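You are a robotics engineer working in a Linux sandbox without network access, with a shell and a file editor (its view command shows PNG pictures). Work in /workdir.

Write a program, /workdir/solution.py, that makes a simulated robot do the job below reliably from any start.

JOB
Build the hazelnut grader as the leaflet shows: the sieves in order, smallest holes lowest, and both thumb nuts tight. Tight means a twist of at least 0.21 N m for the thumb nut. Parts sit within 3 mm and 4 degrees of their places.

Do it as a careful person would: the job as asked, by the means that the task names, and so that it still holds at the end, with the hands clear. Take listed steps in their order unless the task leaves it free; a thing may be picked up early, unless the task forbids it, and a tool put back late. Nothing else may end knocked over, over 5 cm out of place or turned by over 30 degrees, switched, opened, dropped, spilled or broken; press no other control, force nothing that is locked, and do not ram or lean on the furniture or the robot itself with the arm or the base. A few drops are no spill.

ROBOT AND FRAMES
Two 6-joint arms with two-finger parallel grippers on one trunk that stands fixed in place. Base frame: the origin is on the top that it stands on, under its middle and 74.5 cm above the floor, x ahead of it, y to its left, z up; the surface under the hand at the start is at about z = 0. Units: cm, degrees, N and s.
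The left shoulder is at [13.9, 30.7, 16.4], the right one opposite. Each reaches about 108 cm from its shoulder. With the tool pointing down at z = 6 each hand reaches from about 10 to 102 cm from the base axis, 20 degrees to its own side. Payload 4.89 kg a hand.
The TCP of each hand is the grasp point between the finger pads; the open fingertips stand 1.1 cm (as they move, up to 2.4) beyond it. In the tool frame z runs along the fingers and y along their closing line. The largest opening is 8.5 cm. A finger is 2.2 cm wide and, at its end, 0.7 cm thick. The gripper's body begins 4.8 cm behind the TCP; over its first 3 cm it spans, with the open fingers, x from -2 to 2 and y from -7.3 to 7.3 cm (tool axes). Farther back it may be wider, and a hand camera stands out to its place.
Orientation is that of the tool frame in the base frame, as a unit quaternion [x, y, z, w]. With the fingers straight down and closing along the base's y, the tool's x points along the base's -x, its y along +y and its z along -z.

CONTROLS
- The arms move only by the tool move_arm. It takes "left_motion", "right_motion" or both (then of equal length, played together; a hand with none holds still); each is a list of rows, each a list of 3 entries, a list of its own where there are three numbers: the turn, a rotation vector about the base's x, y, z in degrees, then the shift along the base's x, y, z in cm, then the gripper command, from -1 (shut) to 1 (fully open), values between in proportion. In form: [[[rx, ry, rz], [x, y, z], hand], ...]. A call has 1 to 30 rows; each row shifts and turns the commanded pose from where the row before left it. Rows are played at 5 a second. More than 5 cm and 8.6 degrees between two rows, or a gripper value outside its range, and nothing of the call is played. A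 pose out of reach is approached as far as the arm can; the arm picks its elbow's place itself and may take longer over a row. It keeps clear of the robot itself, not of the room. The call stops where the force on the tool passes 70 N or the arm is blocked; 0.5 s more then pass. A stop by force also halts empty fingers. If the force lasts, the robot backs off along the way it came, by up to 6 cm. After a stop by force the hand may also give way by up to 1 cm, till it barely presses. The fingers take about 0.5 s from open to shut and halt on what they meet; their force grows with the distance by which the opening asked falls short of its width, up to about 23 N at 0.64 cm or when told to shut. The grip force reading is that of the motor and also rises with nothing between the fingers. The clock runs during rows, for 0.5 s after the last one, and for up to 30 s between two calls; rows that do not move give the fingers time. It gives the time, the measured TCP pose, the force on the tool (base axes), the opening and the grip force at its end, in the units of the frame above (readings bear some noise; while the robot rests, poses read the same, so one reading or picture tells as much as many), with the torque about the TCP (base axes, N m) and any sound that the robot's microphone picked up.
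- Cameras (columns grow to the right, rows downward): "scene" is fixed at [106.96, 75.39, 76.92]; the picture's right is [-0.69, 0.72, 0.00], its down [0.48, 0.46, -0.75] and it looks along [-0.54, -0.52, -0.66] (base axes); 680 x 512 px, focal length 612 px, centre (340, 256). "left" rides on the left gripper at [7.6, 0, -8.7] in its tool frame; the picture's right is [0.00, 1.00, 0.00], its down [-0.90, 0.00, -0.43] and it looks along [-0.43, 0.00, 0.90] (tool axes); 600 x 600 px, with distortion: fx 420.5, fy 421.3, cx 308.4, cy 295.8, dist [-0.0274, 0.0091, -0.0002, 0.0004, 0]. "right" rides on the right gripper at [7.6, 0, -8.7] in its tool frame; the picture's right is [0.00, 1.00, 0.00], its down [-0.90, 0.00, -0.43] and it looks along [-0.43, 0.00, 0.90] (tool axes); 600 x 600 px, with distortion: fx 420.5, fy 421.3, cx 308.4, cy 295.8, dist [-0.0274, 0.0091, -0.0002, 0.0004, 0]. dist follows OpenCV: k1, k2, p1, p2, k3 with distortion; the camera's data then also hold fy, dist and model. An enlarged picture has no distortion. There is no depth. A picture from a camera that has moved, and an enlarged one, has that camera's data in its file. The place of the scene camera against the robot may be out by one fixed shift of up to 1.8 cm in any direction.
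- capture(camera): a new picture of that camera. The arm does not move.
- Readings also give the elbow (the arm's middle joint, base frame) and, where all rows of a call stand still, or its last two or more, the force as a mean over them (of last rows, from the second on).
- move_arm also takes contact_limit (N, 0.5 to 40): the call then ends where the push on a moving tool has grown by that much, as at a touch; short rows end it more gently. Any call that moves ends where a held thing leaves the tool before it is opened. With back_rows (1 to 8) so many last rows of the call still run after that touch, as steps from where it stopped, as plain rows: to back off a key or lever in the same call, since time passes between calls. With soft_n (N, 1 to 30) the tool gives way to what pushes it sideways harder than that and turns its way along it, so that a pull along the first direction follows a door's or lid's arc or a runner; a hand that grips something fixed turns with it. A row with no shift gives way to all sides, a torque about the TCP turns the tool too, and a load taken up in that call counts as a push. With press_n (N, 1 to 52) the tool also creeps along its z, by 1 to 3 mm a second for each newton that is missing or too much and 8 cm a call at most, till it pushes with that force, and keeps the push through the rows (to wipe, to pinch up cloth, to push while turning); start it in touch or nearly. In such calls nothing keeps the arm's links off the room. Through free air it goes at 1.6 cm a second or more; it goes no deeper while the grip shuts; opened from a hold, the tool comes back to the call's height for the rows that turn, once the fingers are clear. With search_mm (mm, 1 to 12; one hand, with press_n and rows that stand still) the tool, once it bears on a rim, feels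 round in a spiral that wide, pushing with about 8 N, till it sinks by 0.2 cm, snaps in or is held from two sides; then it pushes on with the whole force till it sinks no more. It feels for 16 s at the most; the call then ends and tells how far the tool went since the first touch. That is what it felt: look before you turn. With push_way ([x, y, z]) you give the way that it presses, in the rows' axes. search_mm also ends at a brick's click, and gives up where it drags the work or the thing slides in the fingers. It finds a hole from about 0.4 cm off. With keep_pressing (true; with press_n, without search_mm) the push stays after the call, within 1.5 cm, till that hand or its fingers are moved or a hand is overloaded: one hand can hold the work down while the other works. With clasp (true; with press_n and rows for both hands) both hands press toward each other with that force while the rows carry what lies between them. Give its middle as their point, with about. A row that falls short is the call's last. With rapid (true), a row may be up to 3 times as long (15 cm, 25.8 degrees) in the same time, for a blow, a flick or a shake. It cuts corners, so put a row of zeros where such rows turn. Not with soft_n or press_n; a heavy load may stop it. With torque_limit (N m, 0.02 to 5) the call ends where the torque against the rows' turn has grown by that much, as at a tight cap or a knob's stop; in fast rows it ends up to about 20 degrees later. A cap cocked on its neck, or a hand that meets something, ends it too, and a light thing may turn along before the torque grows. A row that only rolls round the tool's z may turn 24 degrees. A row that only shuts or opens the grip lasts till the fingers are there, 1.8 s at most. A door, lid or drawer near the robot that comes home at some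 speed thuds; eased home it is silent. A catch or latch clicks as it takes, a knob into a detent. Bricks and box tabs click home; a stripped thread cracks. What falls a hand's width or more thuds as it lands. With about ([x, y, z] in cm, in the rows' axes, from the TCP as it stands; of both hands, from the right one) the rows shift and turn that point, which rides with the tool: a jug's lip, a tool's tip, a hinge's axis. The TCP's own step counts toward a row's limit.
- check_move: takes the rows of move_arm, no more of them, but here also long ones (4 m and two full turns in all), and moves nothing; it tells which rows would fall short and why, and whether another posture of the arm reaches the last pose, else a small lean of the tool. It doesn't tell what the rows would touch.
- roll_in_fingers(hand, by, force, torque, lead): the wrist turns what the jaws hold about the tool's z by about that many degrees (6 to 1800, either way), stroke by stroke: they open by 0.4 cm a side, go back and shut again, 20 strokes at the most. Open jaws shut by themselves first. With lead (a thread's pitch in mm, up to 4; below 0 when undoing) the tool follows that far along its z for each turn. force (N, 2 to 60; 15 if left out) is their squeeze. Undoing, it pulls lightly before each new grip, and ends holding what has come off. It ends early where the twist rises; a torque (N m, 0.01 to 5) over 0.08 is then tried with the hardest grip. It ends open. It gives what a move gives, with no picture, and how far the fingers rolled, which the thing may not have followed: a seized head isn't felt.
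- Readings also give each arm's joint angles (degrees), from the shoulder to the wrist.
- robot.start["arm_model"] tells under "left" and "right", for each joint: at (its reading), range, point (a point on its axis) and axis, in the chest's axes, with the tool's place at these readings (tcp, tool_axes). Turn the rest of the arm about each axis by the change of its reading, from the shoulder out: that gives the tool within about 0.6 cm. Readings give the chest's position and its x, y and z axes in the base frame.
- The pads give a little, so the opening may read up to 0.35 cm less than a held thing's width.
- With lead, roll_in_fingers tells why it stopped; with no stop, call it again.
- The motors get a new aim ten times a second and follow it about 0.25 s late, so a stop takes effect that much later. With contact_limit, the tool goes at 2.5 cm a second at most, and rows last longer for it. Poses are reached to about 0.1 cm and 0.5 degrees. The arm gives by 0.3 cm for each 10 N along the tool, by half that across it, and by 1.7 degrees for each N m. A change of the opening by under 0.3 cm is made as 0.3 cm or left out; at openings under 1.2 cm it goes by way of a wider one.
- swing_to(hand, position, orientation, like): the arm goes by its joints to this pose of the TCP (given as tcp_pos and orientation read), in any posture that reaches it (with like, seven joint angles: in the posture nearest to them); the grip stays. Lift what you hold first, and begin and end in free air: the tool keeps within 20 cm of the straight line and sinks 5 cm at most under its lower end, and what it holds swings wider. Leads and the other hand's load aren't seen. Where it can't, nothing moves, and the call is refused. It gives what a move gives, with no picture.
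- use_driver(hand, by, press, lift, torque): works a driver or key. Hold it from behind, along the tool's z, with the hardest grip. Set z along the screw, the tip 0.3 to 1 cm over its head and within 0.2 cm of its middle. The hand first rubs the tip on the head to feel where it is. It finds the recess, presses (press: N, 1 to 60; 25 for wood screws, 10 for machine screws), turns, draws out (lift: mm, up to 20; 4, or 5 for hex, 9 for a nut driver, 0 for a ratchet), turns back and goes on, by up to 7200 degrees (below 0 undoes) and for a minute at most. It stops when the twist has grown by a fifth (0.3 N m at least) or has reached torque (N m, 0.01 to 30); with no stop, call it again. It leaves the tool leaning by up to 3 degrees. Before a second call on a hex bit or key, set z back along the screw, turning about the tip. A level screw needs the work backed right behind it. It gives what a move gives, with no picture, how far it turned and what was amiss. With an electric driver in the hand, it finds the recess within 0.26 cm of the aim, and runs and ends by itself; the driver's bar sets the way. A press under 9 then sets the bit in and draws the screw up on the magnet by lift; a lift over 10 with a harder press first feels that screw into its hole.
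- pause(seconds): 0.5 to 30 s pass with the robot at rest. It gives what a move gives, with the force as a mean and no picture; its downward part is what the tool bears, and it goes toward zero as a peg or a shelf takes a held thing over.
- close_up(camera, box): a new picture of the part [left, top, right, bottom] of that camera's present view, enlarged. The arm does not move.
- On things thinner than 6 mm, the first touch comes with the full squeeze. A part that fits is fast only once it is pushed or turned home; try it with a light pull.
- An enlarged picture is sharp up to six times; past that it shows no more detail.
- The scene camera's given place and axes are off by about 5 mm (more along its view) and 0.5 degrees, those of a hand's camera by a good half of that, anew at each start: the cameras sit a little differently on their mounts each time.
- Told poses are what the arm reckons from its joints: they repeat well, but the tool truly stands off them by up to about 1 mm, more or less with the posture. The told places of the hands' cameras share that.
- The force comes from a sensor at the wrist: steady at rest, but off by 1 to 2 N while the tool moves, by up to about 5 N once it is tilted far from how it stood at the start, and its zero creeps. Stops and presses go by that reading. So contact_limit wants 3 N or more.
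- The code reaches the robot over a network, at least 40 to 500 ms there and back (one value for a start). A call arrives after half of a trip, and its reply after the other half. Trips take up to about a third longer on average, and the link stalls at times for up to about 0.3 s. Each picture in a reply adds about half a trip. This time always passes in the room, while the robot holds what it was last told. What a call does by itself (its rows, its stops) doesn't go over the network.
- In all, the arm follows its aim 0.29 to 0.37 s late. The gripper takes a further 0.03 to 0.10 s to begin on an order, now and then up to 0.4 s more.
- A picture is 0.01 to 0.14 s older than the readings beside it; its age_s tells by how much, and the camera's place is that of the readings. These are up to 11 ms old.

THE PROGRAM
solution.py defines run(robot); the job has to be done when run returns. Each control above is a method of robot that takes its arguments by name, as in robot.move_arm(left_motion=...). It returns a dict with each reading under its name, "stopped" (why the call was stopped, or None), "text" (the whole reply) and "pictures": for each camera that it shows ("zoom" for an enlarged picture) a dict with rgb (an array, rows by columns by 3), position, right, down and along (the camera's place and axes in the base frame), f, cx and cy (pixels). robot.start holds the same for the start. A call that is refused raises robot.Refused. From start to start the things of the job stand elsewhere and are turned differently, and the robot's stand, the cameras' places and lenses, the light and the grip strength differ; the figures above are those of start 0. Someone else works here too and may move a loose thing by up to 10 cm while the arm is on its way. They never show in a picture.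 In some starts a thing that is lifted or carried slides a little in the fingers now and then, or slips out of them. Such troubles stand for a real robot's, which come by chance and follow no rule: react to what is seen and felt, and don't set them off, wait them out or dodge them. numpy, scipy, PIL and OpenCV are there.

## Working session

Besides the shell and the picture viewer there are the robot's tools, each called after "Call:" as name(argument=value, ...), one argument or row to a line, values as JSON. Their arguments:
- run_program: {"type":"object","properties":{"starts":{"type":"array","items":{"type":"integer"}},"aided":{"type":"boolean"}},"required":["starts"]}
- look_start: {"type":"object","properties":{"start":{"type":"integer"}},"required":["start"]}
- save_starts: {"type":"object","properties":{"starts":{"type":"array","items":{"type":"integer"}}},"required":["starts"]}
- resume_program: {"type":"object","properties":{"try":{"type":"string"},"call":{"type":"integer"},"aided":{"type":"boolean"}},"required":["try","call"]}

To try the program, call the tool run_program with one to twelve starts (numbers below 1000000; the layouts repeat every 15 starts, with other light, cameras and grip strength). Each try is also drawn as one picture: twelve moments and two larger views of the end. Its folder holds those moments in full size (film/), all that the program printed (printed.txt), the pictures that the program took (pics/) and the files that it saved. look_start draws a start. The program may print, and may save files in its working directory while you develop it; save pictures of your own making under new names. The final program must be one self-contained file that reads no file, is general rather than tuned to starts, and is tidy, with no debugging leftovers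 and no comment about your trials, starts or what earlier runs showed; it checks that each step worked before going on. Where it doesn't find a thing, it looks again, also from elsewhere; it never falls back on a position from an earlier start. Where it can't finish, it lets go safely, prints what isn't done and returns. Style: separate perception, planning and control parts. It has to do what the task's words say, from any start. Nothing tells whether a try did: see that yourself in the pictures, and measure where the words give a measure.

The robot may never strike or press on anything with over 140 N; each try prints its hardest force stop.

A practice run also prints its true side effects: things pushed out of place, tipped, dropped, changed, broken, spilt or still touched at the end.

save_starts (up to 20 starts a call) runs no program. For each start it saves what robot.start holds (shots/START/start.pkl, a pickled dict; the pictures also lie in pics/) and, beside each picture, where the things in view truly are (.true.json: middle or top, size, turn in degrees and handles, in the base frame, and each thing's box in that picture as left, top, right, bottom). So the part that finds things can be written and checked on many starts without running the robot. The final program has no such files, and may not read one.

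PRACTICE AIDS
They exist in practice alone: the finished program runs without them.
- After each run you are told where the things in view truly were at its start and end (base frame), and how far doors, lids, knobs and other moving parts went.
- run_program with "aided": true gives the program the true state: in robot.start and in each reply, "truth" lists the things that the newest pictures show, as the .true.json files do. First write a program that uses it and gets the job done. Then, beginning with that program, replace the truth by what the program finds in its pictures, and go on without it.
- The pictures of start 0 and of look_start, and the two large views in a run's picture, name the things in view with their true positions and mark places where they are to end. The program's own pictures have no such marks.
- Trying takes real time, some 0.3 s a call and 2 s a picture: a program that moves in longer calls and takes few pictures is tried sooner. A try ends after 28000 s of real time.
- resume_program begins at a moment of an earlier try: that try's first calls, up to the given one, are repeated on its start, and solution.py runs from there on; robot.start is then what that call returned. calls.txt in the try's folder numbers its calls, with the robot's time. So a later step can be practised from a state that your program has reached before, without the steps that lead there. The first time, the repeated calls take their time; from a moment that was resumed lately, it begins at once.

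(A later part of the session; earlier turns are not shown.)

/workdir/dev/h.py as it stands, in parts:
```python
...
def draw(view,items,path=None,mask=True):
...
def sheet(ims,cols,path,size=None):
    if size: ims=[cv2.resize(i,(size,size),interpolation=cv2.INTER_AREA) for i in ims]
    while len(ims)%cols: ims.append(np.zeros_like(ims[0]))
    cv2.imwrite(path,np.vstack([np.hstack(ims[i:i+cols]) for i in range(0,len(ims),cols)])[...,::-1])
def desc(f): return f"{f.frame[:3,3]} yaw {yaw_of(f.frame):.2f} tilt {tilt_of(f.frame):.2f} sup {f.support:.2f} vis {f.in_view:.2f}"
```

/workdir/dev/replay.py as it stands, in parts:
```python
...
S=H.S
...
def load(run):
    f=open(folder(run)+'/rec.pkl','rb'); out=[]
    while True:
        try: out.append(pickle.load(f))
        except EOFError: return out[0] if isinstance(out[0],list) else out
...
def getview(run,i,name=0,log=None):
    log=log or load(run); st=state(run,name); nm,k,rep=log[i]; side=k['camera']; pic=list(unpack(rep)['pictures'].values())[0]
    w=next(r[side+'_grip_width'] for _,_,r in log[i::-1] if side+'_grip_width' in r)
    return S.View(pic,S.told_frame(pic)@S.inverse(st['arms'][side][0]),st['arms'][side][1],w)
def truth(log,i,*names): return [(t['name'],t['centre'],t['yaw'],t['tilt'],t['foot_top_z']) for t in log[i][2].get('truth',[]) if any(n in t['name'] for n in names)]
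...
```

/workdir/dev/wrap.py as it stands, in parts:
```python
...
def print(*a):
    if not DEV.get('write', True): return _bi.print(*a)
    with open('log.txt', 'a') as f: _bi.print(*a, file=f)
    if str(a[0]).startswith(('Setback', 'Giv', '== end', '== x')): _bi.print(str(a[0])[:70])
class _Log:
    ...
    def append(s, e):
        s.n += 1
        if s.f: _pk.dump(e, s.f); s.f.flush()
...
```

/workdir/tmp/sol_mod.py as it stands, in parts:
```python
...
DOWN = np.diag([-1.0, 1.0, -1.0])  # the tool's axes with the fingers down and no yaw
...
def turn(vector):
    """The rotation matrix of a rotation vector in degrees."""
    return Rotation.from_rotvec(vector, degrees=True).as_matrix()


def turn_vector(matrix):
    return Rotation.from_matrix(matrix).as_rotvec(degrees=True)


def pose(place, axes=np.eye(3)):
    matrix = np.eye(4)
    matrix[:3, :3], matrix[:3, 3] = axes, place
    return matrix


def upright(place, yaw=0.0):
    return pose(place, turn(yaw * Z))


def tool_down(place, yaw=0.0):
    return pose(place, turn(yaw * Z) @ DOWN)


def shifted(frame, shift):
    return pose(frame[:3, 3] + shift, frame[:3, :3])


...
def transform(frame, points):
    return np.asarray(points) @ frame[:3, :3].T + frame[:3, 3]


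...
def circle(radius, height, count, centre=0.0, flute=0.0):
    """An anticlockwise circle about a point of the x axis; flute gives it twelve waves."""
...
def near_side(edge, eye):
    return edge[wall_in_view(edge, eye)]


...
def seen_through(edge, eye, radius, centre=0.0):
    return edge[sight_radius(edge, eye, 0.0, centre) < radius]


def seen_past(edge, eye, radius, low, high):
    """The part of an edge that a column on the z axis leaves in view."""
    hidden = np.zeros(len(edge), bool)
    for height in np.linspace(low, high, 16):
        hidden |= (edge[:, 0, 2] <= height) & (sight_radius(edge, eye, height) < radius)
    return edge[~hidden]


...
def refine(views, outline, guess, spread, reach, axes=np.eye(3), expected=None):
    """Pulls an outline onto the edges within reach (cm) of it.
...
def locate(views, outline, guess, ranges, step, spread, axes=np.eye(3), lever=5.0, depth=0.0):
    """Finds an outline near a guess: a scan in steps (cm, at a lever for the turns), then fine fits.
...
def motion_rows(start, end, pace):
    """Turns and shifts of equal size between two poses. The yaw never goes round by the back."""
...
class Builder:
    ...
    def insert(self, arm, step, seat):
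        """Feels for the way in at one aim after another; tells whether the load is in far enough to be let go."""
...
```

View /workdir/tmp/a.png

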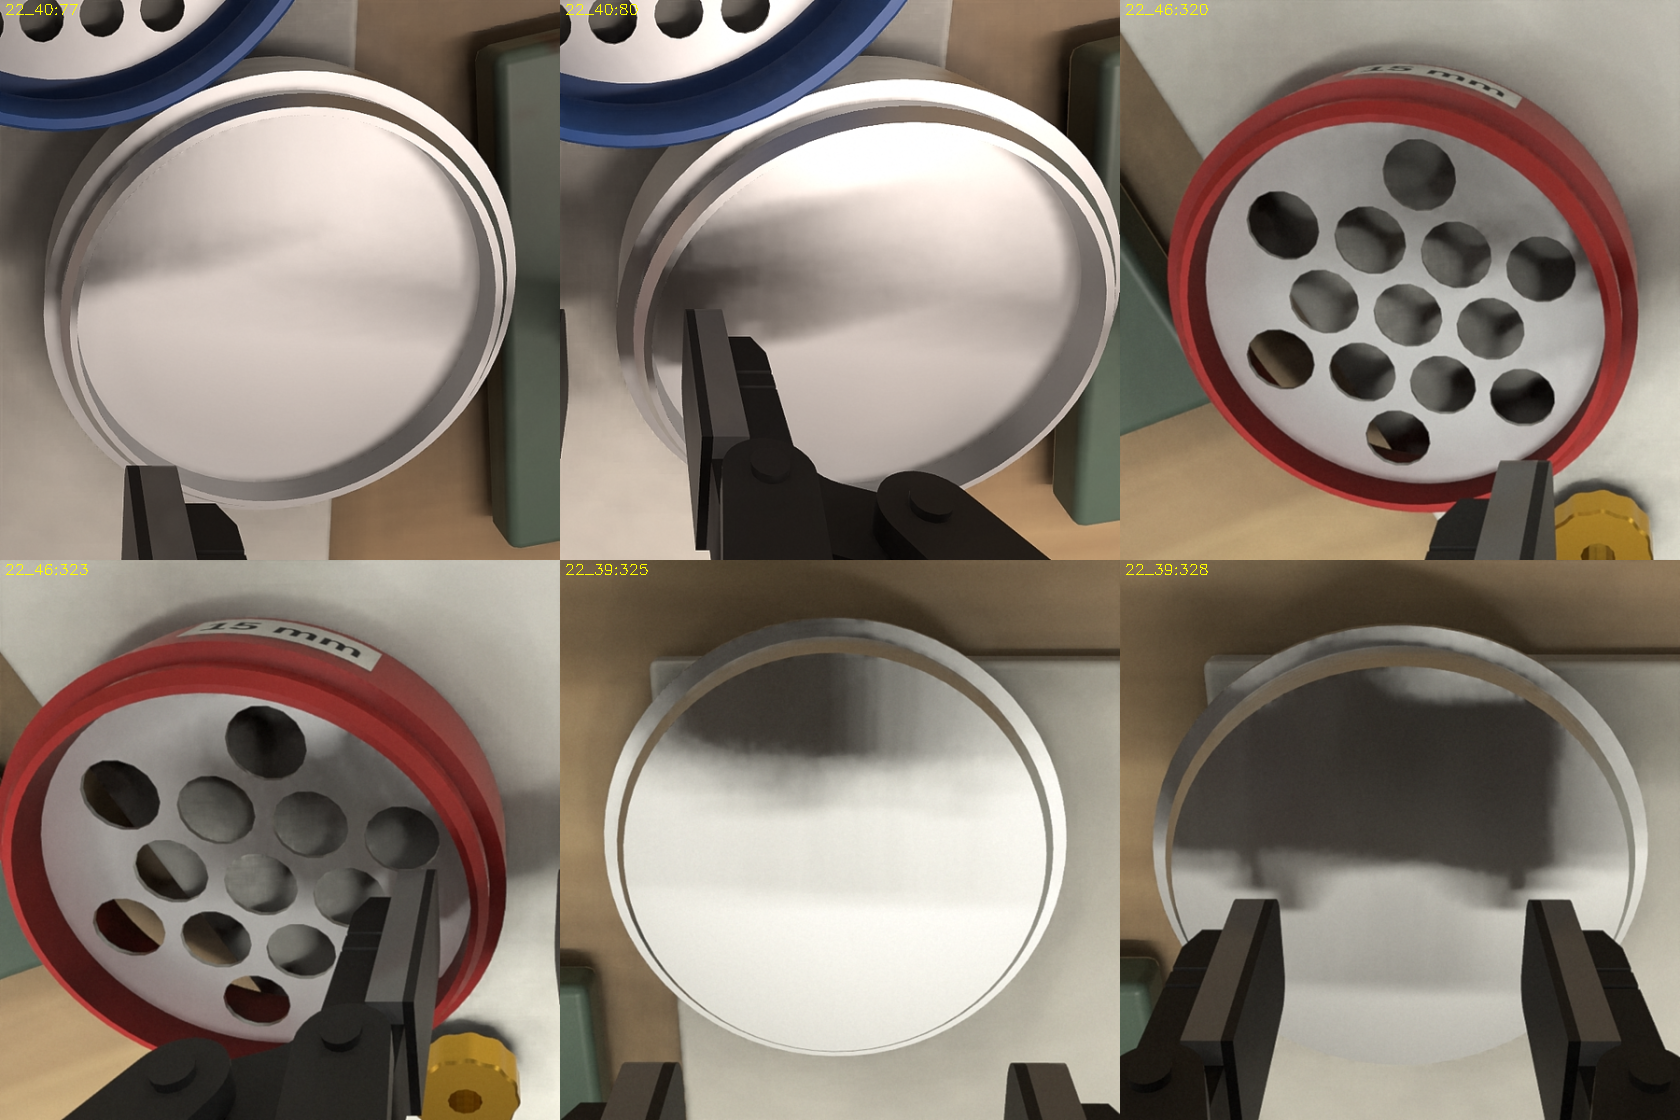

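```bash
cd /workdir && cat > dev/ik.py <<'E'
import sys,pickle; sys.path.insert(0,'/workdir/dev')
from h import *
M=pickle.load(open('/workdir/shots/0/start.pkl','rb'))['arm_model']; CH=np.array([0,0,16.44]); J=[0,1,3,4,5,6]
def fk(side,q,all=False):
    m=M[side]; T=np.eye(4); pts=[]
    for j,a in zip(J,q):
        p=np.array(m['point'][j]); ax=np.array(m['axis'][j]); R=turn(ax/np.linalg.norm(ax)*(a-m['at'][j])); pts.append(transform(T,p)+CH); T=T@pose(p-R@p,R)
    out=shifted(T@pose(m['tcp'],Rotation.from_matrix(np.array(m['tool_axes']).T).as_matrix()),CH)
    return (out,pts) if all else out
def ik(side,T,q):
    def f(q):
        F=fk(side,q); return np.r_[F[:3,3]-T[:3,3],.3*turn_vector(F[:3,:3]@T[:3,:3].T)]
    r=least_squares(f,q,method='lm'); return r.x,np.abs(r.fun).max()
def q0(side): return np.array(M[side]['at'])[J]
def follow(side,poses,q=None):
    q=q0(side) if q is None else q; T=fk(side,q); out=[q]; err=0
    for G in poses:
        for spin,sh in motion_rows(T,G,3.0):
            T=pose(T[:3,3]+sh,turn(spin)@T[:3,:3]); q,e=ik(side,T,q); out.append(q); err=max(err,e)
    out=np.array(out); rg=np.array(M[side]['range'])[J]
    return out,err,min((out-rg[:,0]).min(),(rg[:,1]-out).min()),np.abs(np.sin(np.radians(out[:,4]))).min(),np.abs(np.diff(out,axis=0)).max()
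if __name__=='__main__':
  for place in [(35,0,45),(42,0,45),(50,0,45),(60,0,45),(42,0,55)]:
    for side,sg in (('left',-1),('right',1)):
      for bear in (-30,0,30):
        p=np.array(place,float); R=turn(bear*Z)@turn(sg*90*X)@DOWN
        T=pose(p-3*R[:,2],R); pre=tool_down(T[:3,3]-15*R[:,2],bear)
        o,e,lim,sing,jump=follow(side,[pre,pose(pre[:3,3],R),T]); print(place,side,bear,'z',R[:,2].round(1),'err %.2f lim %.0f sing %.2f jump %.0f'%(e,lim,sing,jump),o[-1].round())
E
python dev/ik.py
```

```text
(35, 0, 45) left -30 z [-0.5 -0.9 -0. ] err 0.00 lim 51 sing 0.40 jump 9 [  7.   7.  88.   5.  23. -90.]
(35, 0, 45) left 0 z [ 0. -1. -0.] err 0.00 lim 51 sing 0.04 jump 14 [  3. -13. 107.   4.  -3. -90.]
(35, 0, 45) left 30 z [ 0.5 -0.9 -0. ] err 2.10 lim 10 sing 0.45 jump 43 [-96. -82. 116. -56.  66. -90.]
(35, 0, 45) right -30 z [ 0.5  0.9 -0. ] err 2.09 lim 10 sing 0.45 jump 43 [-96. -82. 116. -56.  66. -90.]
(35, 0, 45) right 0 z [ 0.  1. -0.] err 0.00 lim 53 sing 0.05 jump 14 [  3. -13. 107.   4.  -3. -90.]
(35, 0, 45) right 30 z [-0.5  0.9 -0. ] err 0.00 lim 70 sing 0.40 jump 9 [  7.   7.  88.   5.  23. -90.]
(42, 0, 45) left -30 z [-0.5 -0.9 -0. ] err 0.00 lim 51 sing 0.41 jump 10 [  6.  16.  77.   3.  24. -90.]
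(42, 0, 45) left 0 z [ 0. -1. -0.] err 0.00 lim 51 sing 0.03 jump 18 [  2.  -3.  99.   6.  -2. -90.]
(42, 0, 45) left 30 z [ 0.5 -0.9 -0. ] err 0.00 lim 36 sing 0.11 jump 50 [ 12. -18. 111.   3. -42. -90.]
(42, 0, 45) right -30 z [ 0.5  0.9 -0. ] err 0.00 lim 36 sing 0.12 jump 50 [ 12. -18. 111.   3. -42. -90.]
(42, 0, 45) right 0 z [ 0.  1. -0.] err 0.00 lim 61 sing 0.04 jump 18 [  2.  -3.  99.   6.  -2. -90.]
(42, 0, 45) right 30 z [-0.5  0.9 -0. ] err 0.00 lim 66 sing 0.41 jump 10 [  6.  16.  77.   3.  24. -90.]
(50, 0, 45) left -30 z [-0.5 -0.9 -0. ] err 0.00 lim 46 sing 0.42 jump 10 [  5.  28.  61.  -1.  25. -90.]
(50, 0, 45) left 0 z [ 0. -1. -0.] err 0.00 lim 51 sing 0.03 jump 22 [  2.   7.  88.   5.  -2. -90.]
(50, 0, 45) left 30 z [ 0.5 -0.9 -0. ] err 0.00 lim 22 sing 0.15 jump 57 [  9.   3. 125. 218.  39.  90.]
(50, 0, 45) right -30 z [ 0.5  0.9 -0. ] err 0.00 lim 22 sing 0.15 jump 57 [  9.   3. 125. 218.  39.  90.]
(50, 0, 45) right 0 z [ 0.  1. -0.] err 0.00 lim 68 sing 0.03 jump 22 [  2.   7.  88.   5.  -2. -90.]
(50, 0, 45) right 30 z [-0.5  0.9 -0. ] err 0.00 lim 46 sing 0.42 jump 10 [  5.  28.  61.  -1.  25. -90.]
(60, 0, 45) left -30 z [-0.5 -0.9 -0. ] err 0.87 lim -32 sing 0.43 jump 15 [  4.  75. -30. -45.  26. -90.]
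(60, 0, 45) left 0 z [ 0. -1. -0.] err 0.00 lim 51 sing 0.03 jump 27 [  1.  21.  71.   1.  -1. -90.]
(60, 0, 45) left 30 z [ 0.5 -0.9 -0. ] err 0.00 lim 34 sing 0.27 jump 34 [  7.  14. 111. 215.  37.  90.]
(60, 0, 45) right -30 z [ 0.5  0.9 -0. ] err 0.00 lim 34 sing 0.27 jump 34 [  7.  14. 111. 215.  37.  90.]
(60, 0, 45) right 0 z [ 0.  1. -0.] err 0.00 lim 57 sing 0.02 jump 27 [  1.  21.  71.   2.  -1. -90.]
(60, 0, 45) right 30 z [-0.5  0.9 -0. ] err 0.87 lim -32 sing 0.43 jump 14 [  4.  75. -30. -45.  26. -90.]
(42, 0, 55) left -30 z [-0.5 -0.9 -0. ] err 0.00 lim 45 sing 0.41 jump 10 [  6.  18.  61. -12.  24. -90.]
(42, 0, 55) left 0 z [ 0. -1. -0.] err 0.00 lim 51 sing 0.03 jump 18 [  2.  -3.  84.  -9.  -2. -90.]
(42, 0, 55) left 30 z [ 0.5 -0.9 -0. ] err 0.00 lim 42 sing 0.11 jump 50 [ 12. -17.  96. -12. -42. -90.]
(42, 0, 55) right -30 z [ 0.5  0.9 -0. ] err 0.00 lim 42 sing 0.13 jump 50 [ 12. -17.  96. -12. -42. -90.]
(42, 0, 55) right 0 z [ 0.  1. -0.] err 0.00 lim 57 sing 0.03 jump 18 [  2.  -3.  84.  -9.  -2. -90.]
(42, 0, 55) right 30 z [-0.5  0.9 -0. ] err 0.00 lim 45 sing 0.41 jump 10 [  6.  18.  61. -12.  24. -90.]
```

```bash
cd /workdir && cat > dev/w5.py <<'E'
import sys; sys.path.insert(0,'/workdir/dev')
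from replay import *
from sol_mod import *
for run,ii,c,top in (('22_40',(77,80),(49.0,0.0),3.7),('22_46',(320,323),(53.9,30.7),3.7),('22_39',(325,328),(35.7,31.6),3.5)):
    log=load(run); vs=[getview(run,i,0,log) for i in ii]; print(run,truth(log,ii[0],'lid' if '39' in run else 'pan' if '40' in run else 'zz'))
    out=lambda e:[circle(4.68,0,100),seen_past(circle(4.97,-.7,100),e,4.68,-.7,0)]
    f=locate(vs,out,upright((*c,top)),(.5,.5,0,0,0,0),.05,(1,1,.02,0,0,0)); print(H.desc(f))
    for h in (0,-.7,-.8,-.9,-.95,-1.0,-2.9):
        s=[(r,refine(vs,lambda e:[circle(r,h,90)],f.frame,(1e-3,)*3+(0,)*3,.01).support) for r in np.arange(4.2,5.1,.02)]
        print('  ',h,[(round(float(r),2),round(v,2)) for k,(r,v) in enumerate(s) if v>.33 and v>=max(x[1] for x in s[max(0,k-3):k+4])])
# weights
log=load('22_47'); 
import collections
acc=collections.defaultdict(list)
for nm,k,r in log:
    if nm=='move_arm':
        s='left' if 'left_motion' in k else 'right'
        if r[s+'_tcp_pos'][2]>30: w=r[s+'_grip_width']; acc[s,'sieve' if w<.7 else 'lid' if 2.3<w<2.5 else 'none'].append([*r[s+'_wrist_force'],*r[s+'_torque'],w])
for k,v in acc.items(): print(k,len(v),np.mean(v,0).round(2))
E
python dev/w5.py
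```

```text
22_40 [('catch pan', [49.0, 0.0, 2.3], 153.0, 180, [0.8, 3.7])]
[49.016 -0.069  3.702] yaw 0.00 tilt 0.00 sup 0.42 vis 0.83
   0 [(4.32, 0.35), (4.42, 0.45)]
   -0.7 [(4.28, 0.34), (4.98, 0.49)]
   -0.8 []
   -0.9 [(4.28, 0.34)]
   -0.95 []
   -1.0 [(4.38, 0.35)]
   -2.9 []
22_46 []
[53.897 30.727  3.702] yaw 0.00 tilt 0.00 sup 0.45 vis 0.84
   0 [(4.3, 0.41), (4.68, 0.37)]
   -0.7 [(4.98, 0.43)]
   -0.8 [(4.26, 0.45), (4.28, 0.45)]
   -0.9 [(4.2, 0.35), (4.3, 0.43)]
   -0.95 [(4.36, 0.39)]
   -1.0 [(4.3, 0.35)]
   -2.9 []
22_39 [('sieve lid', [35.7, 31.6, 2.2], -52.0, 180, [0.8, 3.5])]
[35.757 31.658  3.501] yaw 0.00 tilt 0.00 sup 0.38 vis 0.93
   0 [(4.48, 0.34), (4.56, 0.35)]
   -0.7 [(4.62, 0.34), (4.96, 0.41)]
   -0.8 [(4.96, 0.38)]
   -0.9 []
   -0.95 []
   -1.0 []
   -2.9 []
('left', 'none') 44 [ 0.26 -0.3  -0.5   0.05  0.03 -0.    6.44]
('right', 'none') 20 [ 0.04  0.01  0.24  0.    0.01 -0.01  5.28]
('right', 'sieve') 4 [ 0.12 -0.38 -0.6   0.07  0.03 -0.    0.34]
('left', 'sieve') 4 [ 0.45  0.05 -0.8  -0.02  0.06 -0.    0.31]
('left', 'lid') 1 [ 0.5  -0.2  -1.1   0.03  0.06  0.01  2.35]
```

```bash
cd /workdir && cat > dev/w6.py <<'E'
import sys; sys.path.insert(0,'/workdir/dev')
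from replay import *
from sol_mod import *
ims=[]
for run,ii,c,top in (('22_40',(77,80),(49.0,0.0),3.7),('22_46',(320,323),(53.9,30.7),3.7)):
    log=load(run); vs=[getview(run,i,0,log) for i in ii]
    def out(e,p=(4.32,4.66,4.99,.7,.88)):
        return [circle(p[0],0,100),circle(p[1],0,100),seen_past(circle(p[2],-p[3],100),e,p[1],-p[3],0),seen_through(circle(p[0],-p[4],100),e,p[0]-.05),near_side(circle(p[2],-2.9,100),e)]
    for v in vs:
        f=locate([v],out,upright((*c,top)),(.4,.4,0,0,0,0),.05,(1,1,.3,0,0,0),depth=.3); print(H.desc(f))
        res=[]
        for k,rng in ((0,np.arange(4.2,4.6,.02)),(1,np.arange(4.5,4.8,.02)),(3,np.arange(.5,1,.025)),(4,np.arange(.5,1.2,.025))):
            s=[]
            for x in rng:
                p=[4.32,4.66,4.99,.7,.88]; p[k]=x; j={0:0,1:1,3:2,4:3}[k]
                s.append(refine([v],lambda e:[out(e,p)[j]],f.frame,(1e-3,)*3+(0,)*3,.01).support)
            res.append([(round(float(r),2),round(x,2)) for r,x in zip(rng,s) if x>.8*max(s)])
        print(*res,sep='\n')
        ims.append(H.draw(v,[(out,f.frame)],mask=False))
H.sheet([ims[0],ims[2]],2,'/workdir/tmp/a.png',800)
E
python dev/w6.py; cat > dev/ik2.py <<'E'
from ik import *
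def seg(a,b,n=8): return [a+(b-a)*t for t in np.linspace(0,1,n)]
def body(side,q):
    T,p=fk(side,q,True); return np.array(seg(p[1],p[2])+seg(p[2],p[3])+seg(p[3],p[4])+seg(p[4],p[5])+seg(p[5],transform(T,-7*Z)))
S.tool_yaw=lambda t: float(np.degrees(np.arctan2(-t[0,1],t[1,1])))
for x,z in ((45,45),(50,45),(50,50),(55,45)):
  for gy in (-4.7,4.7):
    G=pose((x,gy,z),turn(-90*Y)@DOWN); R=pose((x+6,-gy,z),turn(90*Y)@DOWN)
    a=follow('left',[tool_down((45,35,33),60),tool_down((45,35,z),60),G]); b=follow('right',[tool_down((42,-30,z)),shifted(R,8*X),R])
    A,B=body('left',a[0][-1]),body('right',b[0][-1])
    print(x,z,gy,G[:3,2].round(),[('err %.2f lim %.0f sing %.2f jump %.0f'%o[1:],o[0][-1].round()) for o in (a,b)],'gap %.0f'%np.linalg.norm(A[:,None]-B,axis=2).min(),'low',A[np.argmin(A[8:,2])+8].round(),B[np.argmin(B[8:,2])+8].round(), 'x',A[8:,0].min().round())
E
cd dev && python ik2.py
```

```text
[49.04  -0.067  3.704] yaw 0.00 tilt 0.00 sup 0.47 vis 0.91
45 45 -4.7 [ 1.  0. -0.] [('err 0.00 lim 20 sing 0.50 jump 14', array([ 57.,  20., 104., 213., 147.,  -0.])), ('err 8.37 lim -2 sing 0.73 jump 20', array([ 20.,  64.,  -0., -26.,  54.,   0.]))] gap 17 low [31.  2. 35.] [ 42. -28.  35.] x 13.0
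45 45 4.7 [ 1.  0. -0.] [('err 0.00 lim 26 sing 0.59 jump 13', array([ 49.,   9., 118., 217., 139.,  -0.])), ('err 6.00 lim -2 sing 0.86 jump 20', array([ 16.,  63.,  -0., -28.,  67.,  -0.]))] gap 21 low [30. 13. 35.] [ 42. -31.  36.] x 10.0
50 45 -4.7 [ 1.  0. -0.] [('err 0.00 lim 24 sing 0.55 jump 13', array([ 52.,  22., 100., 212., 142.,  -0.])), ('err 10.66 lim -2 sing 0.67 jump 23', array([ 17.,  63.,  -0., -23.,  50.,   2.]))] gap 15 low [36.  3. 35.] [ 42. -30.  35.] x 15.0
50 45 4.7 [ 1.  0. -0.] [('err 0.00 lim 30 sing 0.64 jump 12', array([ 44.,  11., 115., 216., 134.,  -0.])), ('err 8.47 lim -2 sing 0.81 jump 23', array([ 13.,  64.,  -0., -27.,  63.,  -0.]))] gap 20 low [35. 14. 35.] [ 43. -33.  35.] x 12.0
50 50 -4.7 [ 1.  0. -0.] [('err 0.00 lim 24 sing 0.55 jump 13', array([ 52.,  18.,  97., 205., 142.,  -0.])), ('err 12.00 lim -2 sing 0.62 jump 31', array([ 16.,  61.,  -0., -28.,  47.,   0.]))] gap 14 low [36.  3. 40.] [ 41. -31.  37.] x 14.0
50 50 4.7 [ 1.  0. -0.] [('err 0.00 lim 30 sing 0.64 jump 12', array([ 44.,   7., 111., 208., 134.,  -0.])), ('err 9.64 lim -2 sing 0.78 jump 22', array([ 11.,  62.,  -0., -33.,  60.,  -2.]))] gap 20 low [35. 14. 40.] [ 43. -34.  37.] x 10.0
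55 45 -4.7 [ 1.  0. -0.] [('err 0.00 lim 27 sing 0.60 jump 12', array([ 47.,  24.,  97., 211., 137.,  -0.])), ('err 12.89 lim -2 sing 0.61 jump 26', array([ 14.,  63.,  -0., -17.,  45.,   5.]))] gap 13 low [40.  4. 35.] [ 42. -32.  36.] x 17.0
55 45 4.7 [ 1.  0. -0.] [('err 0.00 lim 33 sing 0.69 jump 12', array([ 39.,  15., 111., 215., 129.,  -0.])), ('err 11.09 lim -2 sing 0.74 jump 23', array([ 10.,  64.,  -0., -25.,  57.,   0.]))] gap 20 low [39. 15. 35.] [ 44. -35.  35.] x 14.0Traceback (most recent call last):
  File "/workdir/dev/w6.py", line 18, in <module>
    print(*res,sep='\n')
    ~~~~~^^^^^^^^^^^^^^^
TypeError: print() got an unexpected keyword argument 'sep'
```

View /workdir/tmp/a.png

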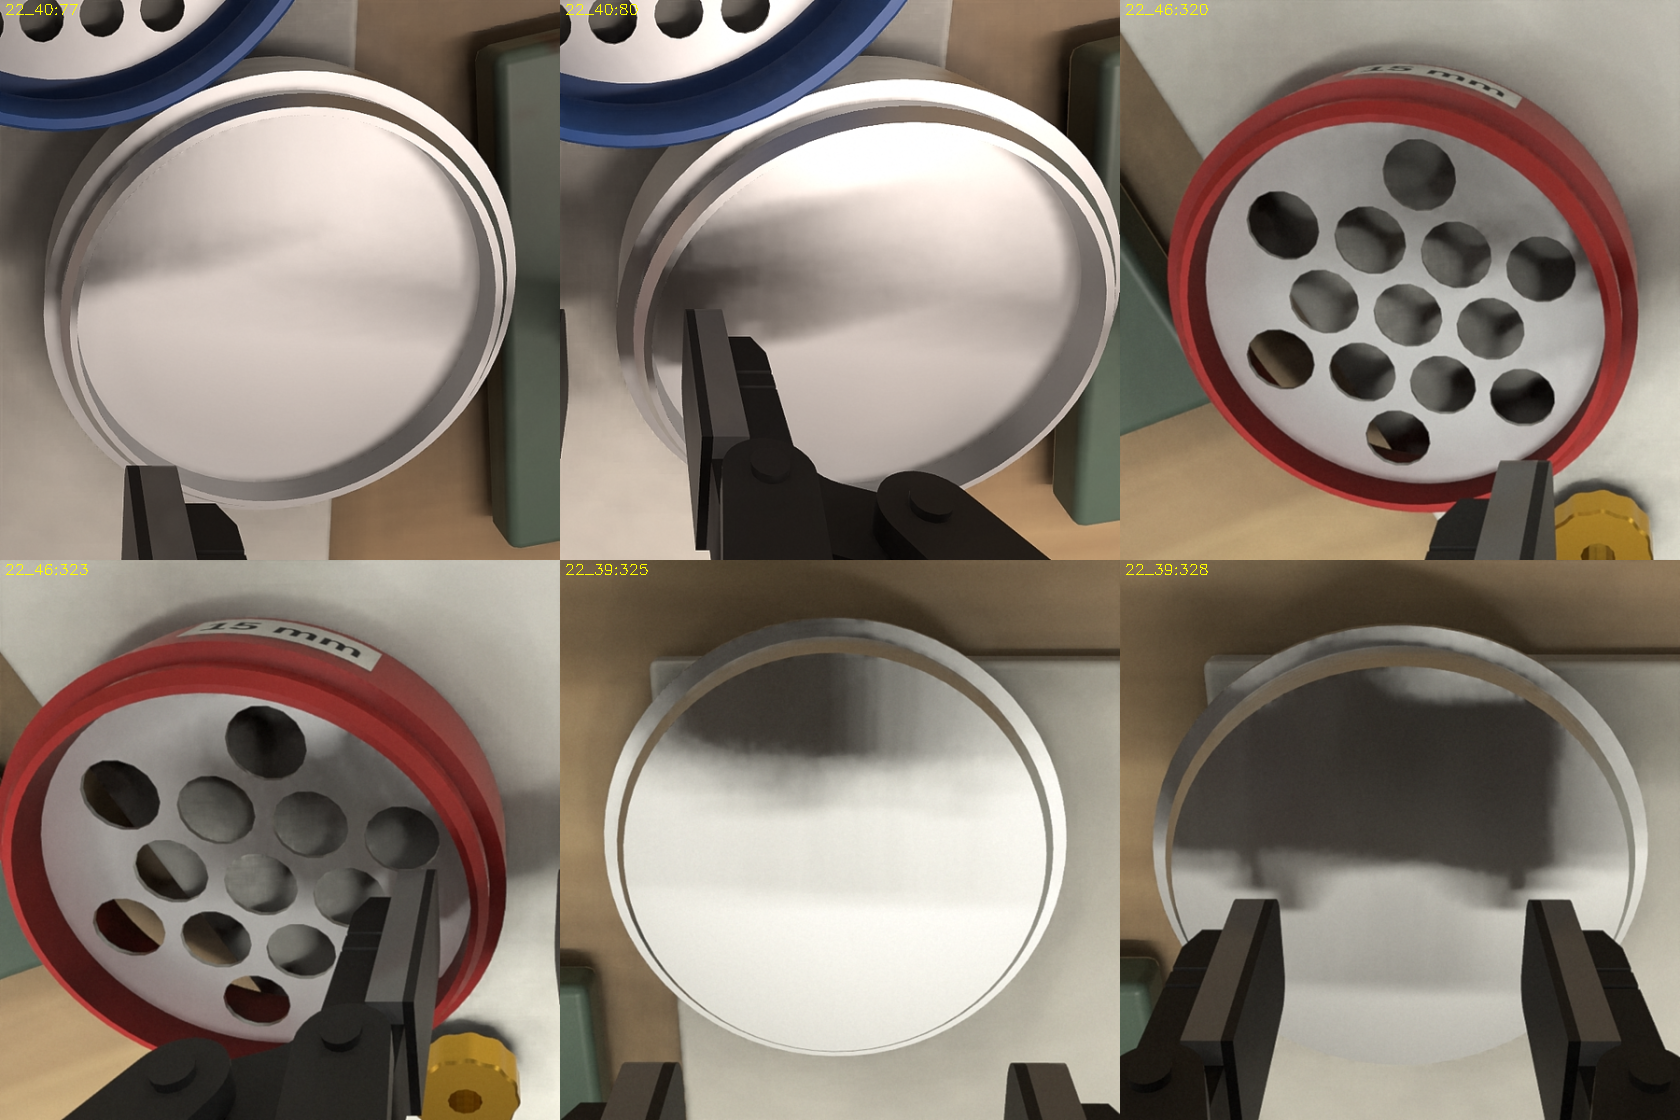

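```bash
cd /workdir && wc -l src/*.py dev/*.py && cat src/a_head.py
```

```text
   359 src/a_head.py
   476 src/b_perception.py
   268 src/c_planning.py
   642 src/d_control.py
    11 dev/build.py
    23 dev/e1.py
    42 dev/e2.py
    30 dev/e3.py
    40 dev/e4.py
   124 dev/e5.py
   147 dev/e6.py
    52 dev/e7.py
     7 dev/ed.py
    46 dev/fits.py
    32 dev/h.py
    28 dev/ik.py
    11 dev/ik2.py
    12 dev/k1.py
    67 dev/k2.py
    46 dev/k3.py
    37 dev/k4.py
    65 dev/k5.py
    37 dev/k6.py
    42 dev/k7.py
    19 dev/meas.py
    11 dev/mont.py
    38 dev/p1.py
    10 dev/pic.py
    30 dev/replay.py
    12 dev/s1.py
     8 dev/s2.py
    19 dev/s3.py
    10 dev/s4.py
    13 dev/s5.py
    10 dev/t1.py
    33 dev/t2.py
    36 dev/t3.py
    17 dev/t4.py
    18 dev/t5.py
    10 dev/t6.py
    22 dev/t7.py
    13 dev/t8.py
     8 dev/t9.py
    45 dev/tune.py
    12 dev/u1.py
    12 dev/u2.py
    14 dev/u3.py
    11 dev/u4.py
    10 dev/u5.py
    17 dev/u6.py
     8 dev/u7.py
    24 dev/v1.py
    14 dev/v2.py
    27 dev/v3.py
    18 dev/v4.py
    15 dev/v5.py
    18 dev/v6.py
    10 dev/w1.py
    11 dev/w2.py
    17 dev/w3.py
     7 dev/w4.py
    19 dev/w5.py
    20 dev/w6.py
    65 dev/wrap.py
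    43 dev/xlib.py
  3418 total
"""Builds the hazelnut grader: pan, sieves by hole size, lid, bar, buffers, washers, thumb nuts.

Lengths are in cm, angles in degrees, forces in N. Poses are 4x4 matrices in the base frame.
The file has four parts: geometry, perception, planning and control.
"""
import itertools
from dataclasses import dataclass, replace
from typing import Callable

import cv2
import numpy as np
from scipy.optimize import least_squares
from scipy.spatial.transform import Rotation

# ======================================================================================
# Geometry: poses, the gripper and the parts of the kit
# ======================================================================================

X, Y, Z = np.eye(3)
DOWN = np.diag([-1.0, 1.0, -1.0])  # the tool's axes with the fingers down and no yaw
FULL_OPENING = 8.5

BENCH, MAT, WASHER_REST, STAND_PLATE = 0.0, 0.8, 1.6, 1.6  # heights that parts lie on
RING_TOP = 2.3
SIEVE_PITCH = 2.2  # what each sieve adds to the stack
SIEVE_FLOOR = 1.87  # depth of the perforated plate under the rim
KNOB_RADIUS, KNOB_HEIGHT = 1.2, 1.72  # of the lid
POST_OFFSET, POST_RADIUS, POST_SHOULDER, POST_TIP = 7.8, 0.64, 22.1, 26.1
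THREAD_PITCH = 0.125
SIEVE_COUNT = 7
MAT_SIDE = 33.9  # of the square mat that the small parts are laid out on
WORK_AREA = np.array([[20.0, -50.0], [78.0, 80.0]])  # where parts are looked for


def turn(vector):
    """The rotation matrix of a rotation vector in degrees."""
    return Rotation.from_rotvec(vector, degrees=True).as_matrix()


def turn_vector(matrix):
    return Rotation.from_matrix(matrix).as_rotvec(degrees=True)


def pose(place, axes=np.eye(3)):
    matrix = np.eye(4)
    matrix[:3, :3], matrix[:3, 3] = axes, place
    return matrix


def upright(place, yaw=0.0):
    return pose(place, turn(yaw * Z))


def tool_down(place, yaw=0.0):
    return pose(place, turn(yaw * Z) @ DOWN)


def shifted(frame, shift):
    return pose(frame[:3, 3] + shift, frame[:3, :3])


def at_height(frame, height):
    return shifted(frame, (height - frame[2, 3]) * Z)


def inverse(frame):
    return np.linalg.inv(frame)


def transform(frame, points):
    return np.asarray(points) @ frame[:3, :3].T + frame[:3, 3]


def heading(yaw):
    return turn(yaw * Z) @ X


def wrapped(angle, period=360.0):
    return (angle + period / 2) % period - period / 2


def yaw_of(frame):
    return float(np.degrees(np.arctan2(frame[1, 0], frame[0, 0])))


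def tilt_of(frame):
    """The angle between the frame's z axis and the vertical, either way up."""
    return float(np.degrees(np.arccos(min(1.0, abs(frame[2, 2])))))


def swing(source, target):
    """The smallest rotation that takes one unit vector to another."""
    axis = np.cross(source, target)
    sine = np.linalg.norm(axis)
    if sine < 1e-9:
        return np.eye(3)
    return turn(axis / sine * np.degrees(np.arctan2(sine, source @ target)))


def plan_distance(first, second):
    return float(np.linalg.norm(first[:2, 3] - second[:2, 3]))


def fingertip(opening):
    """How far the fingertips stand beyond the TCP; the fingers swing on links."""
    return float(np.sqrt(5.7 ** 2 - (opening / 2 - 0.6) ** 2) - 3.3)


# An edge is an array of rows [point, tangent] in a part's own frame, whose origin is the middle
# of the part's top. An outline gives the edges that can be seen from an eye in that frame.

def circle(radius, height, count, centre=0.0, flute=0.0):
    """An anticlockwise circle about a point of the x axis; flute gives it twelve waves."""
    angle = (np.arange(count) + 0.5) * 2 * np.pi / count
    outward = np.column_stack([np.cos(angle), np.sin(angle), 0 * angle])
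    points = radius * (1 + flute * np.cos(12 * angle))[:, None] * outward + centre * X + height * Z
    tangents = np.cross(Z, outward) - (12 * flute * np.sin(12 * angle))[:, None] * outward
    return np.stack([points, tangents], axis=1)


def line(start, end, count):
    start, end = np.array(start, float), np.array(end, float)
    points = start + ((np.arange(count) + 0.5) / count)[:, None] * (end - start)
    return np.stack([points, np.tile((end - start) / np.linalg.norm(end - start), (count, 1))], axis=1)


def rectangle(length, width, height, spacing):
    corners = [np.array([a * length / 2, b * width / 2, height]) for a, b in ((1, 1), (-1, 1), (-1, -1), (1, -1))]
    return np.concatenate([line(a, b, int(np.linalg.norm(b - a) / spacing))
                           for a, b in zip(corners, corners[1:] + corners[:1])])


def wall_in_view(edge, eye):
    return np.sum(np.cross(edge[:, 1], Z) * (eye - edge[:, 0]), axis=1) > 0


def near_side(edge, eye):
    return edge[wall_in_view(edge, eye)]


def far_side(edge, eye):
    return edge[~wall_in_view(edge, eye)]


def sight_radius(edge, eye, height, centre=0.0):
    """How far from a vertical axis the lines of sight to an edge pass a given height."""
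    points = edge[:, 0]
    crossing = points + (eye - points) * ((height - points[:, 2]) / (eye[2] - points[:, 2]))[:, None]
    return np.hypot(crossing[:, 0] - centre, crossing[:, 1])


def seen_through(edge, eye, radius, centre=0.0):
    return edge[sight_radius(edge, eye, 0.0, centre) < radius]


def seen_past(edge, eye, radius, low, high):
    """The part of an edge that a column on the z axis leaves in view."""
    hidden = np.zeros(len(edge), bool)
    for height in np.linspace(low, high, 16):
        hidden |= (edge[:, 0, 2] <= height) & (sight_radius(edge, eye, height) < radius)
    return edge[~hidden]


def seen_round(edge, eye, sections, bore):
    """The part of an edge that a bored solid leaves in view; its sections are rows of radius, top and bottom."""
    sight = (eye - edge[:, 0]) / np.linalg.norm(eye - edge[:, 0], axis=1, keepdims=True)
    points = edge[:, None, 0] + np.arange(0.1, 3, 0.1)[:, None] * sight[:, None]
    radius, height = np.hypot(points[..., 0], points[..., 1]), points[..., 2]
    inside = np.any([(radius < outer - 0.05) & (height < top - 0.03) & (height > bottom + 0.03)
                     for outer, top, bottom in sections], axis=0) & (radius > bore + 0.05)
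    return edge[~inside.any(axis=1)]


def silhouette(points, eye, count):
    """The edge round a convex body, in even steps as an eye sees it."""
    local = (points - eye) @ swing(Z, eye / np.linalg.norm(eye))
    flat = local[:, :2] / local[:, 2:]
    loop = cv2.convexHull(flat.astype(np.float32), returnPoints=False)[:, 0]
    loop = np.append(loop, loop[0])
    lengths = np.append(0, np.cumsum(np.linalg.norm(np.diff(flat[loop], axis=0), axis=1)))
    stops = np.column_stack([np.interp(np.linspace(0, lengths[-1], count + 1), lengths, each) for each in points[loop].T])
    steps = np.diff(stops, axis=0)
    return np.stack([stops[:-1] + steps / 2, steps / np.linalg.norm(steps, axis=1, keepdims=True)], axis=1)


def flanks(radius, low, high, count, eye, centre=0.0):
    """The two straight sides of a vertical cylinder's silhouette."""
    toward = np.array([eye[0] - centre, eye[1], 0.0])
    distance = max(np.linalg.norm(toward), radius * 1.01)
    feet = [centre * X + turn(side * np.degrees(np.arccos(radius / distance)) * Z) @ toward * radius / distance
            for side in (-1, 1)]
    return np.concatenate([line(foot + low * Z, foot + high * Z, count) for foot in feet])


def narrowed(outline, across, share):
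    """An outline that is squeezed to a share of its width along one direction."""
    squeeze = np.eye(3) - (1 - share) * np.outer(across, across)
    return lambda eye: [edge @ squeeze for edge in outline(eye)]


def pan_outline(eye):
    return [circle(4.99, 0, 120), circle(4.75, 0, 100), near_side(circle(4.99, -SIEVE_PITCH, 120), eye)]


def sieve_outline(eye):
    return pan_outline(eye) + [seen_through(circle(4.32, -SIEVE_FLOOR, 120), eye, 4.7)]


def lid_outline(eye):
    return [seen_past(circle(4.95, -KNOB_HEIGHT, 140), eye, KNOB_RADIUS + 0.1, -KNOB_HEIGHT, 0),
            far_side(circle(KNOB_RADIUS, -0.15, 60), eye), near_side(circle(KNOB_RADIUS, -KNOB_HEIGHT, 60), eye),
            flanks(KNOB_RADIUS, 0.12 - KNOB_HEIGHT, -0.2, 8, eye)]


def bar_outline(eye):
    edges = [rectangle(18.4, 2.2, 0, 0.25), near_side(rectangle(18.4, 2.2, -1.0, 0.5), eye)]
    for centre in (-POST_OFFSET, POST_OFFSET):
        edges += [circle(0.49, 0, 36, centre), seen_through(circle(0.49, -1.0, 24, centre), eye, 0.45, centre)]
    return edges


def washer_outline(eye):
    return [circle(0.8, 0, 80), circle(0.434, 0, 60), near_side(circle(0.8, -0.17, 40), eye),
            seen_through(circle(0.434, -0.17, 30), eye, 0.39)]


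def washer_rest_outline(eye):
    """The narrow block that a washer lies on, in the washer's frame."""
    return [seen_past(rectangle(3.6, 0.8, -0.2, 0.1), eye, 0.9, -0.2, 0)]


def buffer_outline(eye):
    """Black rubber shows little but its silhouette. This outline holds from any side."""
    rims = [circle(radius, height, 60) for radius, height in ((0.925, 0.0), (1.0, -0.075), (1.0, -1.025), (0.925, -1.1))]
    bores = [circle(0.454, height, 18) for height, side in ((0.0, 1), (-1.1, -1))
             if side * (eye[2] - height) > 0.3 * np.linalg.norm(eye)]
    return [silhouette(np.concatenate(rims)[:, 0], eye, 110)] + bores


def nut_outline(eye):
    """A fluted disc with chamfers, on a hub. This outline holds from any side."""
    edges = [circle(radius, height, count, flute=0.022) for radius, height, count in
             ((1.403, -0.075, 120), (1.325, 0.0, 48), (0.435, 0.0, 48), (1.403, -0.925, 96), (1.325, -1.0, 48))]
    edges += [circle(0.8, -1.0, 24), circle(0.8, -1.325, 60), circle(0.725, -1.4, 48), circle(0.435, -1.4, 36),
              flanks(1.403, -0.9, -0.1, 12, eye), flanks(0.8, -1.3, -1.05, 4, eye)]
    return [seen_round(np.concatenate(edges), eye, [(1.403, 0.0, -1.0), (0.8, 0.0, -1.4)], 0.435)]


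def post_outline(eye, covered_to=POST_SHOULDER):
    """A post's threaded end, about the middle of its tip, above whatever is already on it."""
    return [circle(0.3, 0, 32), far_side(circle(0.395, -0.19, 32), eye),
            flanks(0.395, covered_to + 0.1 - POST_TIP, -0.25, 24, eye)]


def mat_outline(eye):
    return [rectangle(MAT_SIDE, MAT_SIDE, 0, 0.7)]


def corner_outline(eye):
    """A mat's edges near a corner; the x axis points out along the diagonal."""
    return [line((-0.8, side * 0.8, 0), (-2.2, side * 2.2, 0), 30) for side in (-1, 1)]


def stand_outline(eye, stack_top=0.0):
    """The stand about the middle of its foot, with a stack of the given height on it."""
    edges = [rectangle(20.0, 12.7, STAND_PLATE - 0.1, 0.7)]
    for centre in (-POST_OFFSET, POST_OFFSET):
        edges.append(flanks(POST_RADIUS, 3.0, POST_SHOULDER - 4.0, 26, eye, centre))
        if stack_top < POST_SHOULDER - 1:  # later the bar and the nuts hide the posts' ends
            edges += [flanks(POST_RADIUS, POST_SHOULDER - 4.0, POST_SHOULDER - 0.2, 6, eye, centre),
                      flanks(0.395, POST_SHOULDER + 0.3, POST_TIP - 0.25, 12, eye, centre), circle(0.3, POST_TIP, 8, centre)]
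    if stack_top > RING_TOP:
        return [seen_past(edge, eye, 5.2, RING_TOP, stack_top) for edge in edges]
    return edges + [circle(5.42, RING_TOP, 80), circle(4.7, RING_TOP, 80)]


@dataclass(frozen=True)
class Kind:
    """What is known of one kind of part."""
    name: str
    outline: Callable
    height: float
    radius: float
    grip_width: float = 0.0  # the opening when it is held
    grip_depth: float = 0.0  # how far the fingertips reach under its top
    period: float = 0.0  # the yaw after which its outline repeats; 0 if it is round
    spigot: float = 0.0  # how deep it nests in the part below
    rest: float = MAT  # the height that it is laid out at
    grip_to: float = 0.0  # the opening that is asked for; rubber must stay round

    @property
    def small(self):
        return self.radius < 2

    @property
    def rolls(self):
        """Whether it may come to lie on its side."""
        return self.small and self.height > 0.5 * self.radius

    @property
    def overhang(self):
        """How far the fingertips reach under its foot."""
        return max(0.0, self.grip_depth - self.height)

    def is_held(self, opening):
        return max(0.5 * self.grip_width, self.grip_to + 0.1, self.grip_width - 0.45) < opening < self.grip_width + 0.25

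    def hull(self):
        """Points that span the part."""
        points = np.concatenate(self.outline(1000 * Z))[:, 0]
        return np.vstack([points, points * [1, 1, 0] - self.height * Z])


STAND = Kind("stand", stand_outline, 0.0, 10.0, period=180.0, rest=BENCH)
SQUARE_MAT = Kind("mat", mat_outline, MAT, MAT_SIDE / 2, period=90.0, rest=BENCH)
PAN = Kind("catch pan", pan_outline, 2.9, 5.0, 0.4, 1.4, spigot=0.7)
SIEVE = Kind("sieve", sieve_outline, 2.9, 5.0, 0.4, 1.4, spigot=0.7)
LID = Kind("lid", lid_outline, 2.7, 5.0, 2.4, 1.4, spigot=0.7)
BAR = Kind("clamp bar", bar_outline, 1.0, 9.3, 2.2, 0.75, period=180.0)
BUFFER = Kind("rubber buffer", buffer_outline, 1.1, 1.0, 2.0, 0.85, grip_to=1.55)
WASHER = Kind("washer", washer_outline, 0.17, 0.8, 1.6, 0.55, rest=WASHER_REST)
REST = Kind("washer rest", washer_rest_outline, 0.8, 1.8)
NUT = Kind("thumb nut", nut_outline, 1.4, 1.4, 2.8, 1.05, period=30.0)
GROUPS = ((SIEVE, PAN, LID), (BAR,), (BUFFER, WASHER, NUT))  # kinds that are looked for together


@dataclass(eq=False)
class Part:
    kind: Kind
    frame: np.ndarray
    support: float = 1.0
    holes: float = 0.0  # a sieve's hole diameter

    @property
    def fallen(self):
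        return self.frame[2, 2] < 0.7

    @property
    def span(self):
        return transform(self.frame, self.kind.hull())

    @property
    def foot(self):
        """The height of what it lies on."""
        return float(self.span[:, 2].min())

    @property
    def on_rest(self):
        return self.kind is WASHER and abs(self.foot - WASHER_REST) < 0.4

    @property
    def lies_flat(self):
        """Whether it is a washer with no room under its rim."""
        return self.kind is WASHER and self.foot < MAT + 0.4

    @property
    def middle(self):
        """The middle of what the fingers hold of a small part."""
        return transform(self.frame, -0.5 * Z)
```

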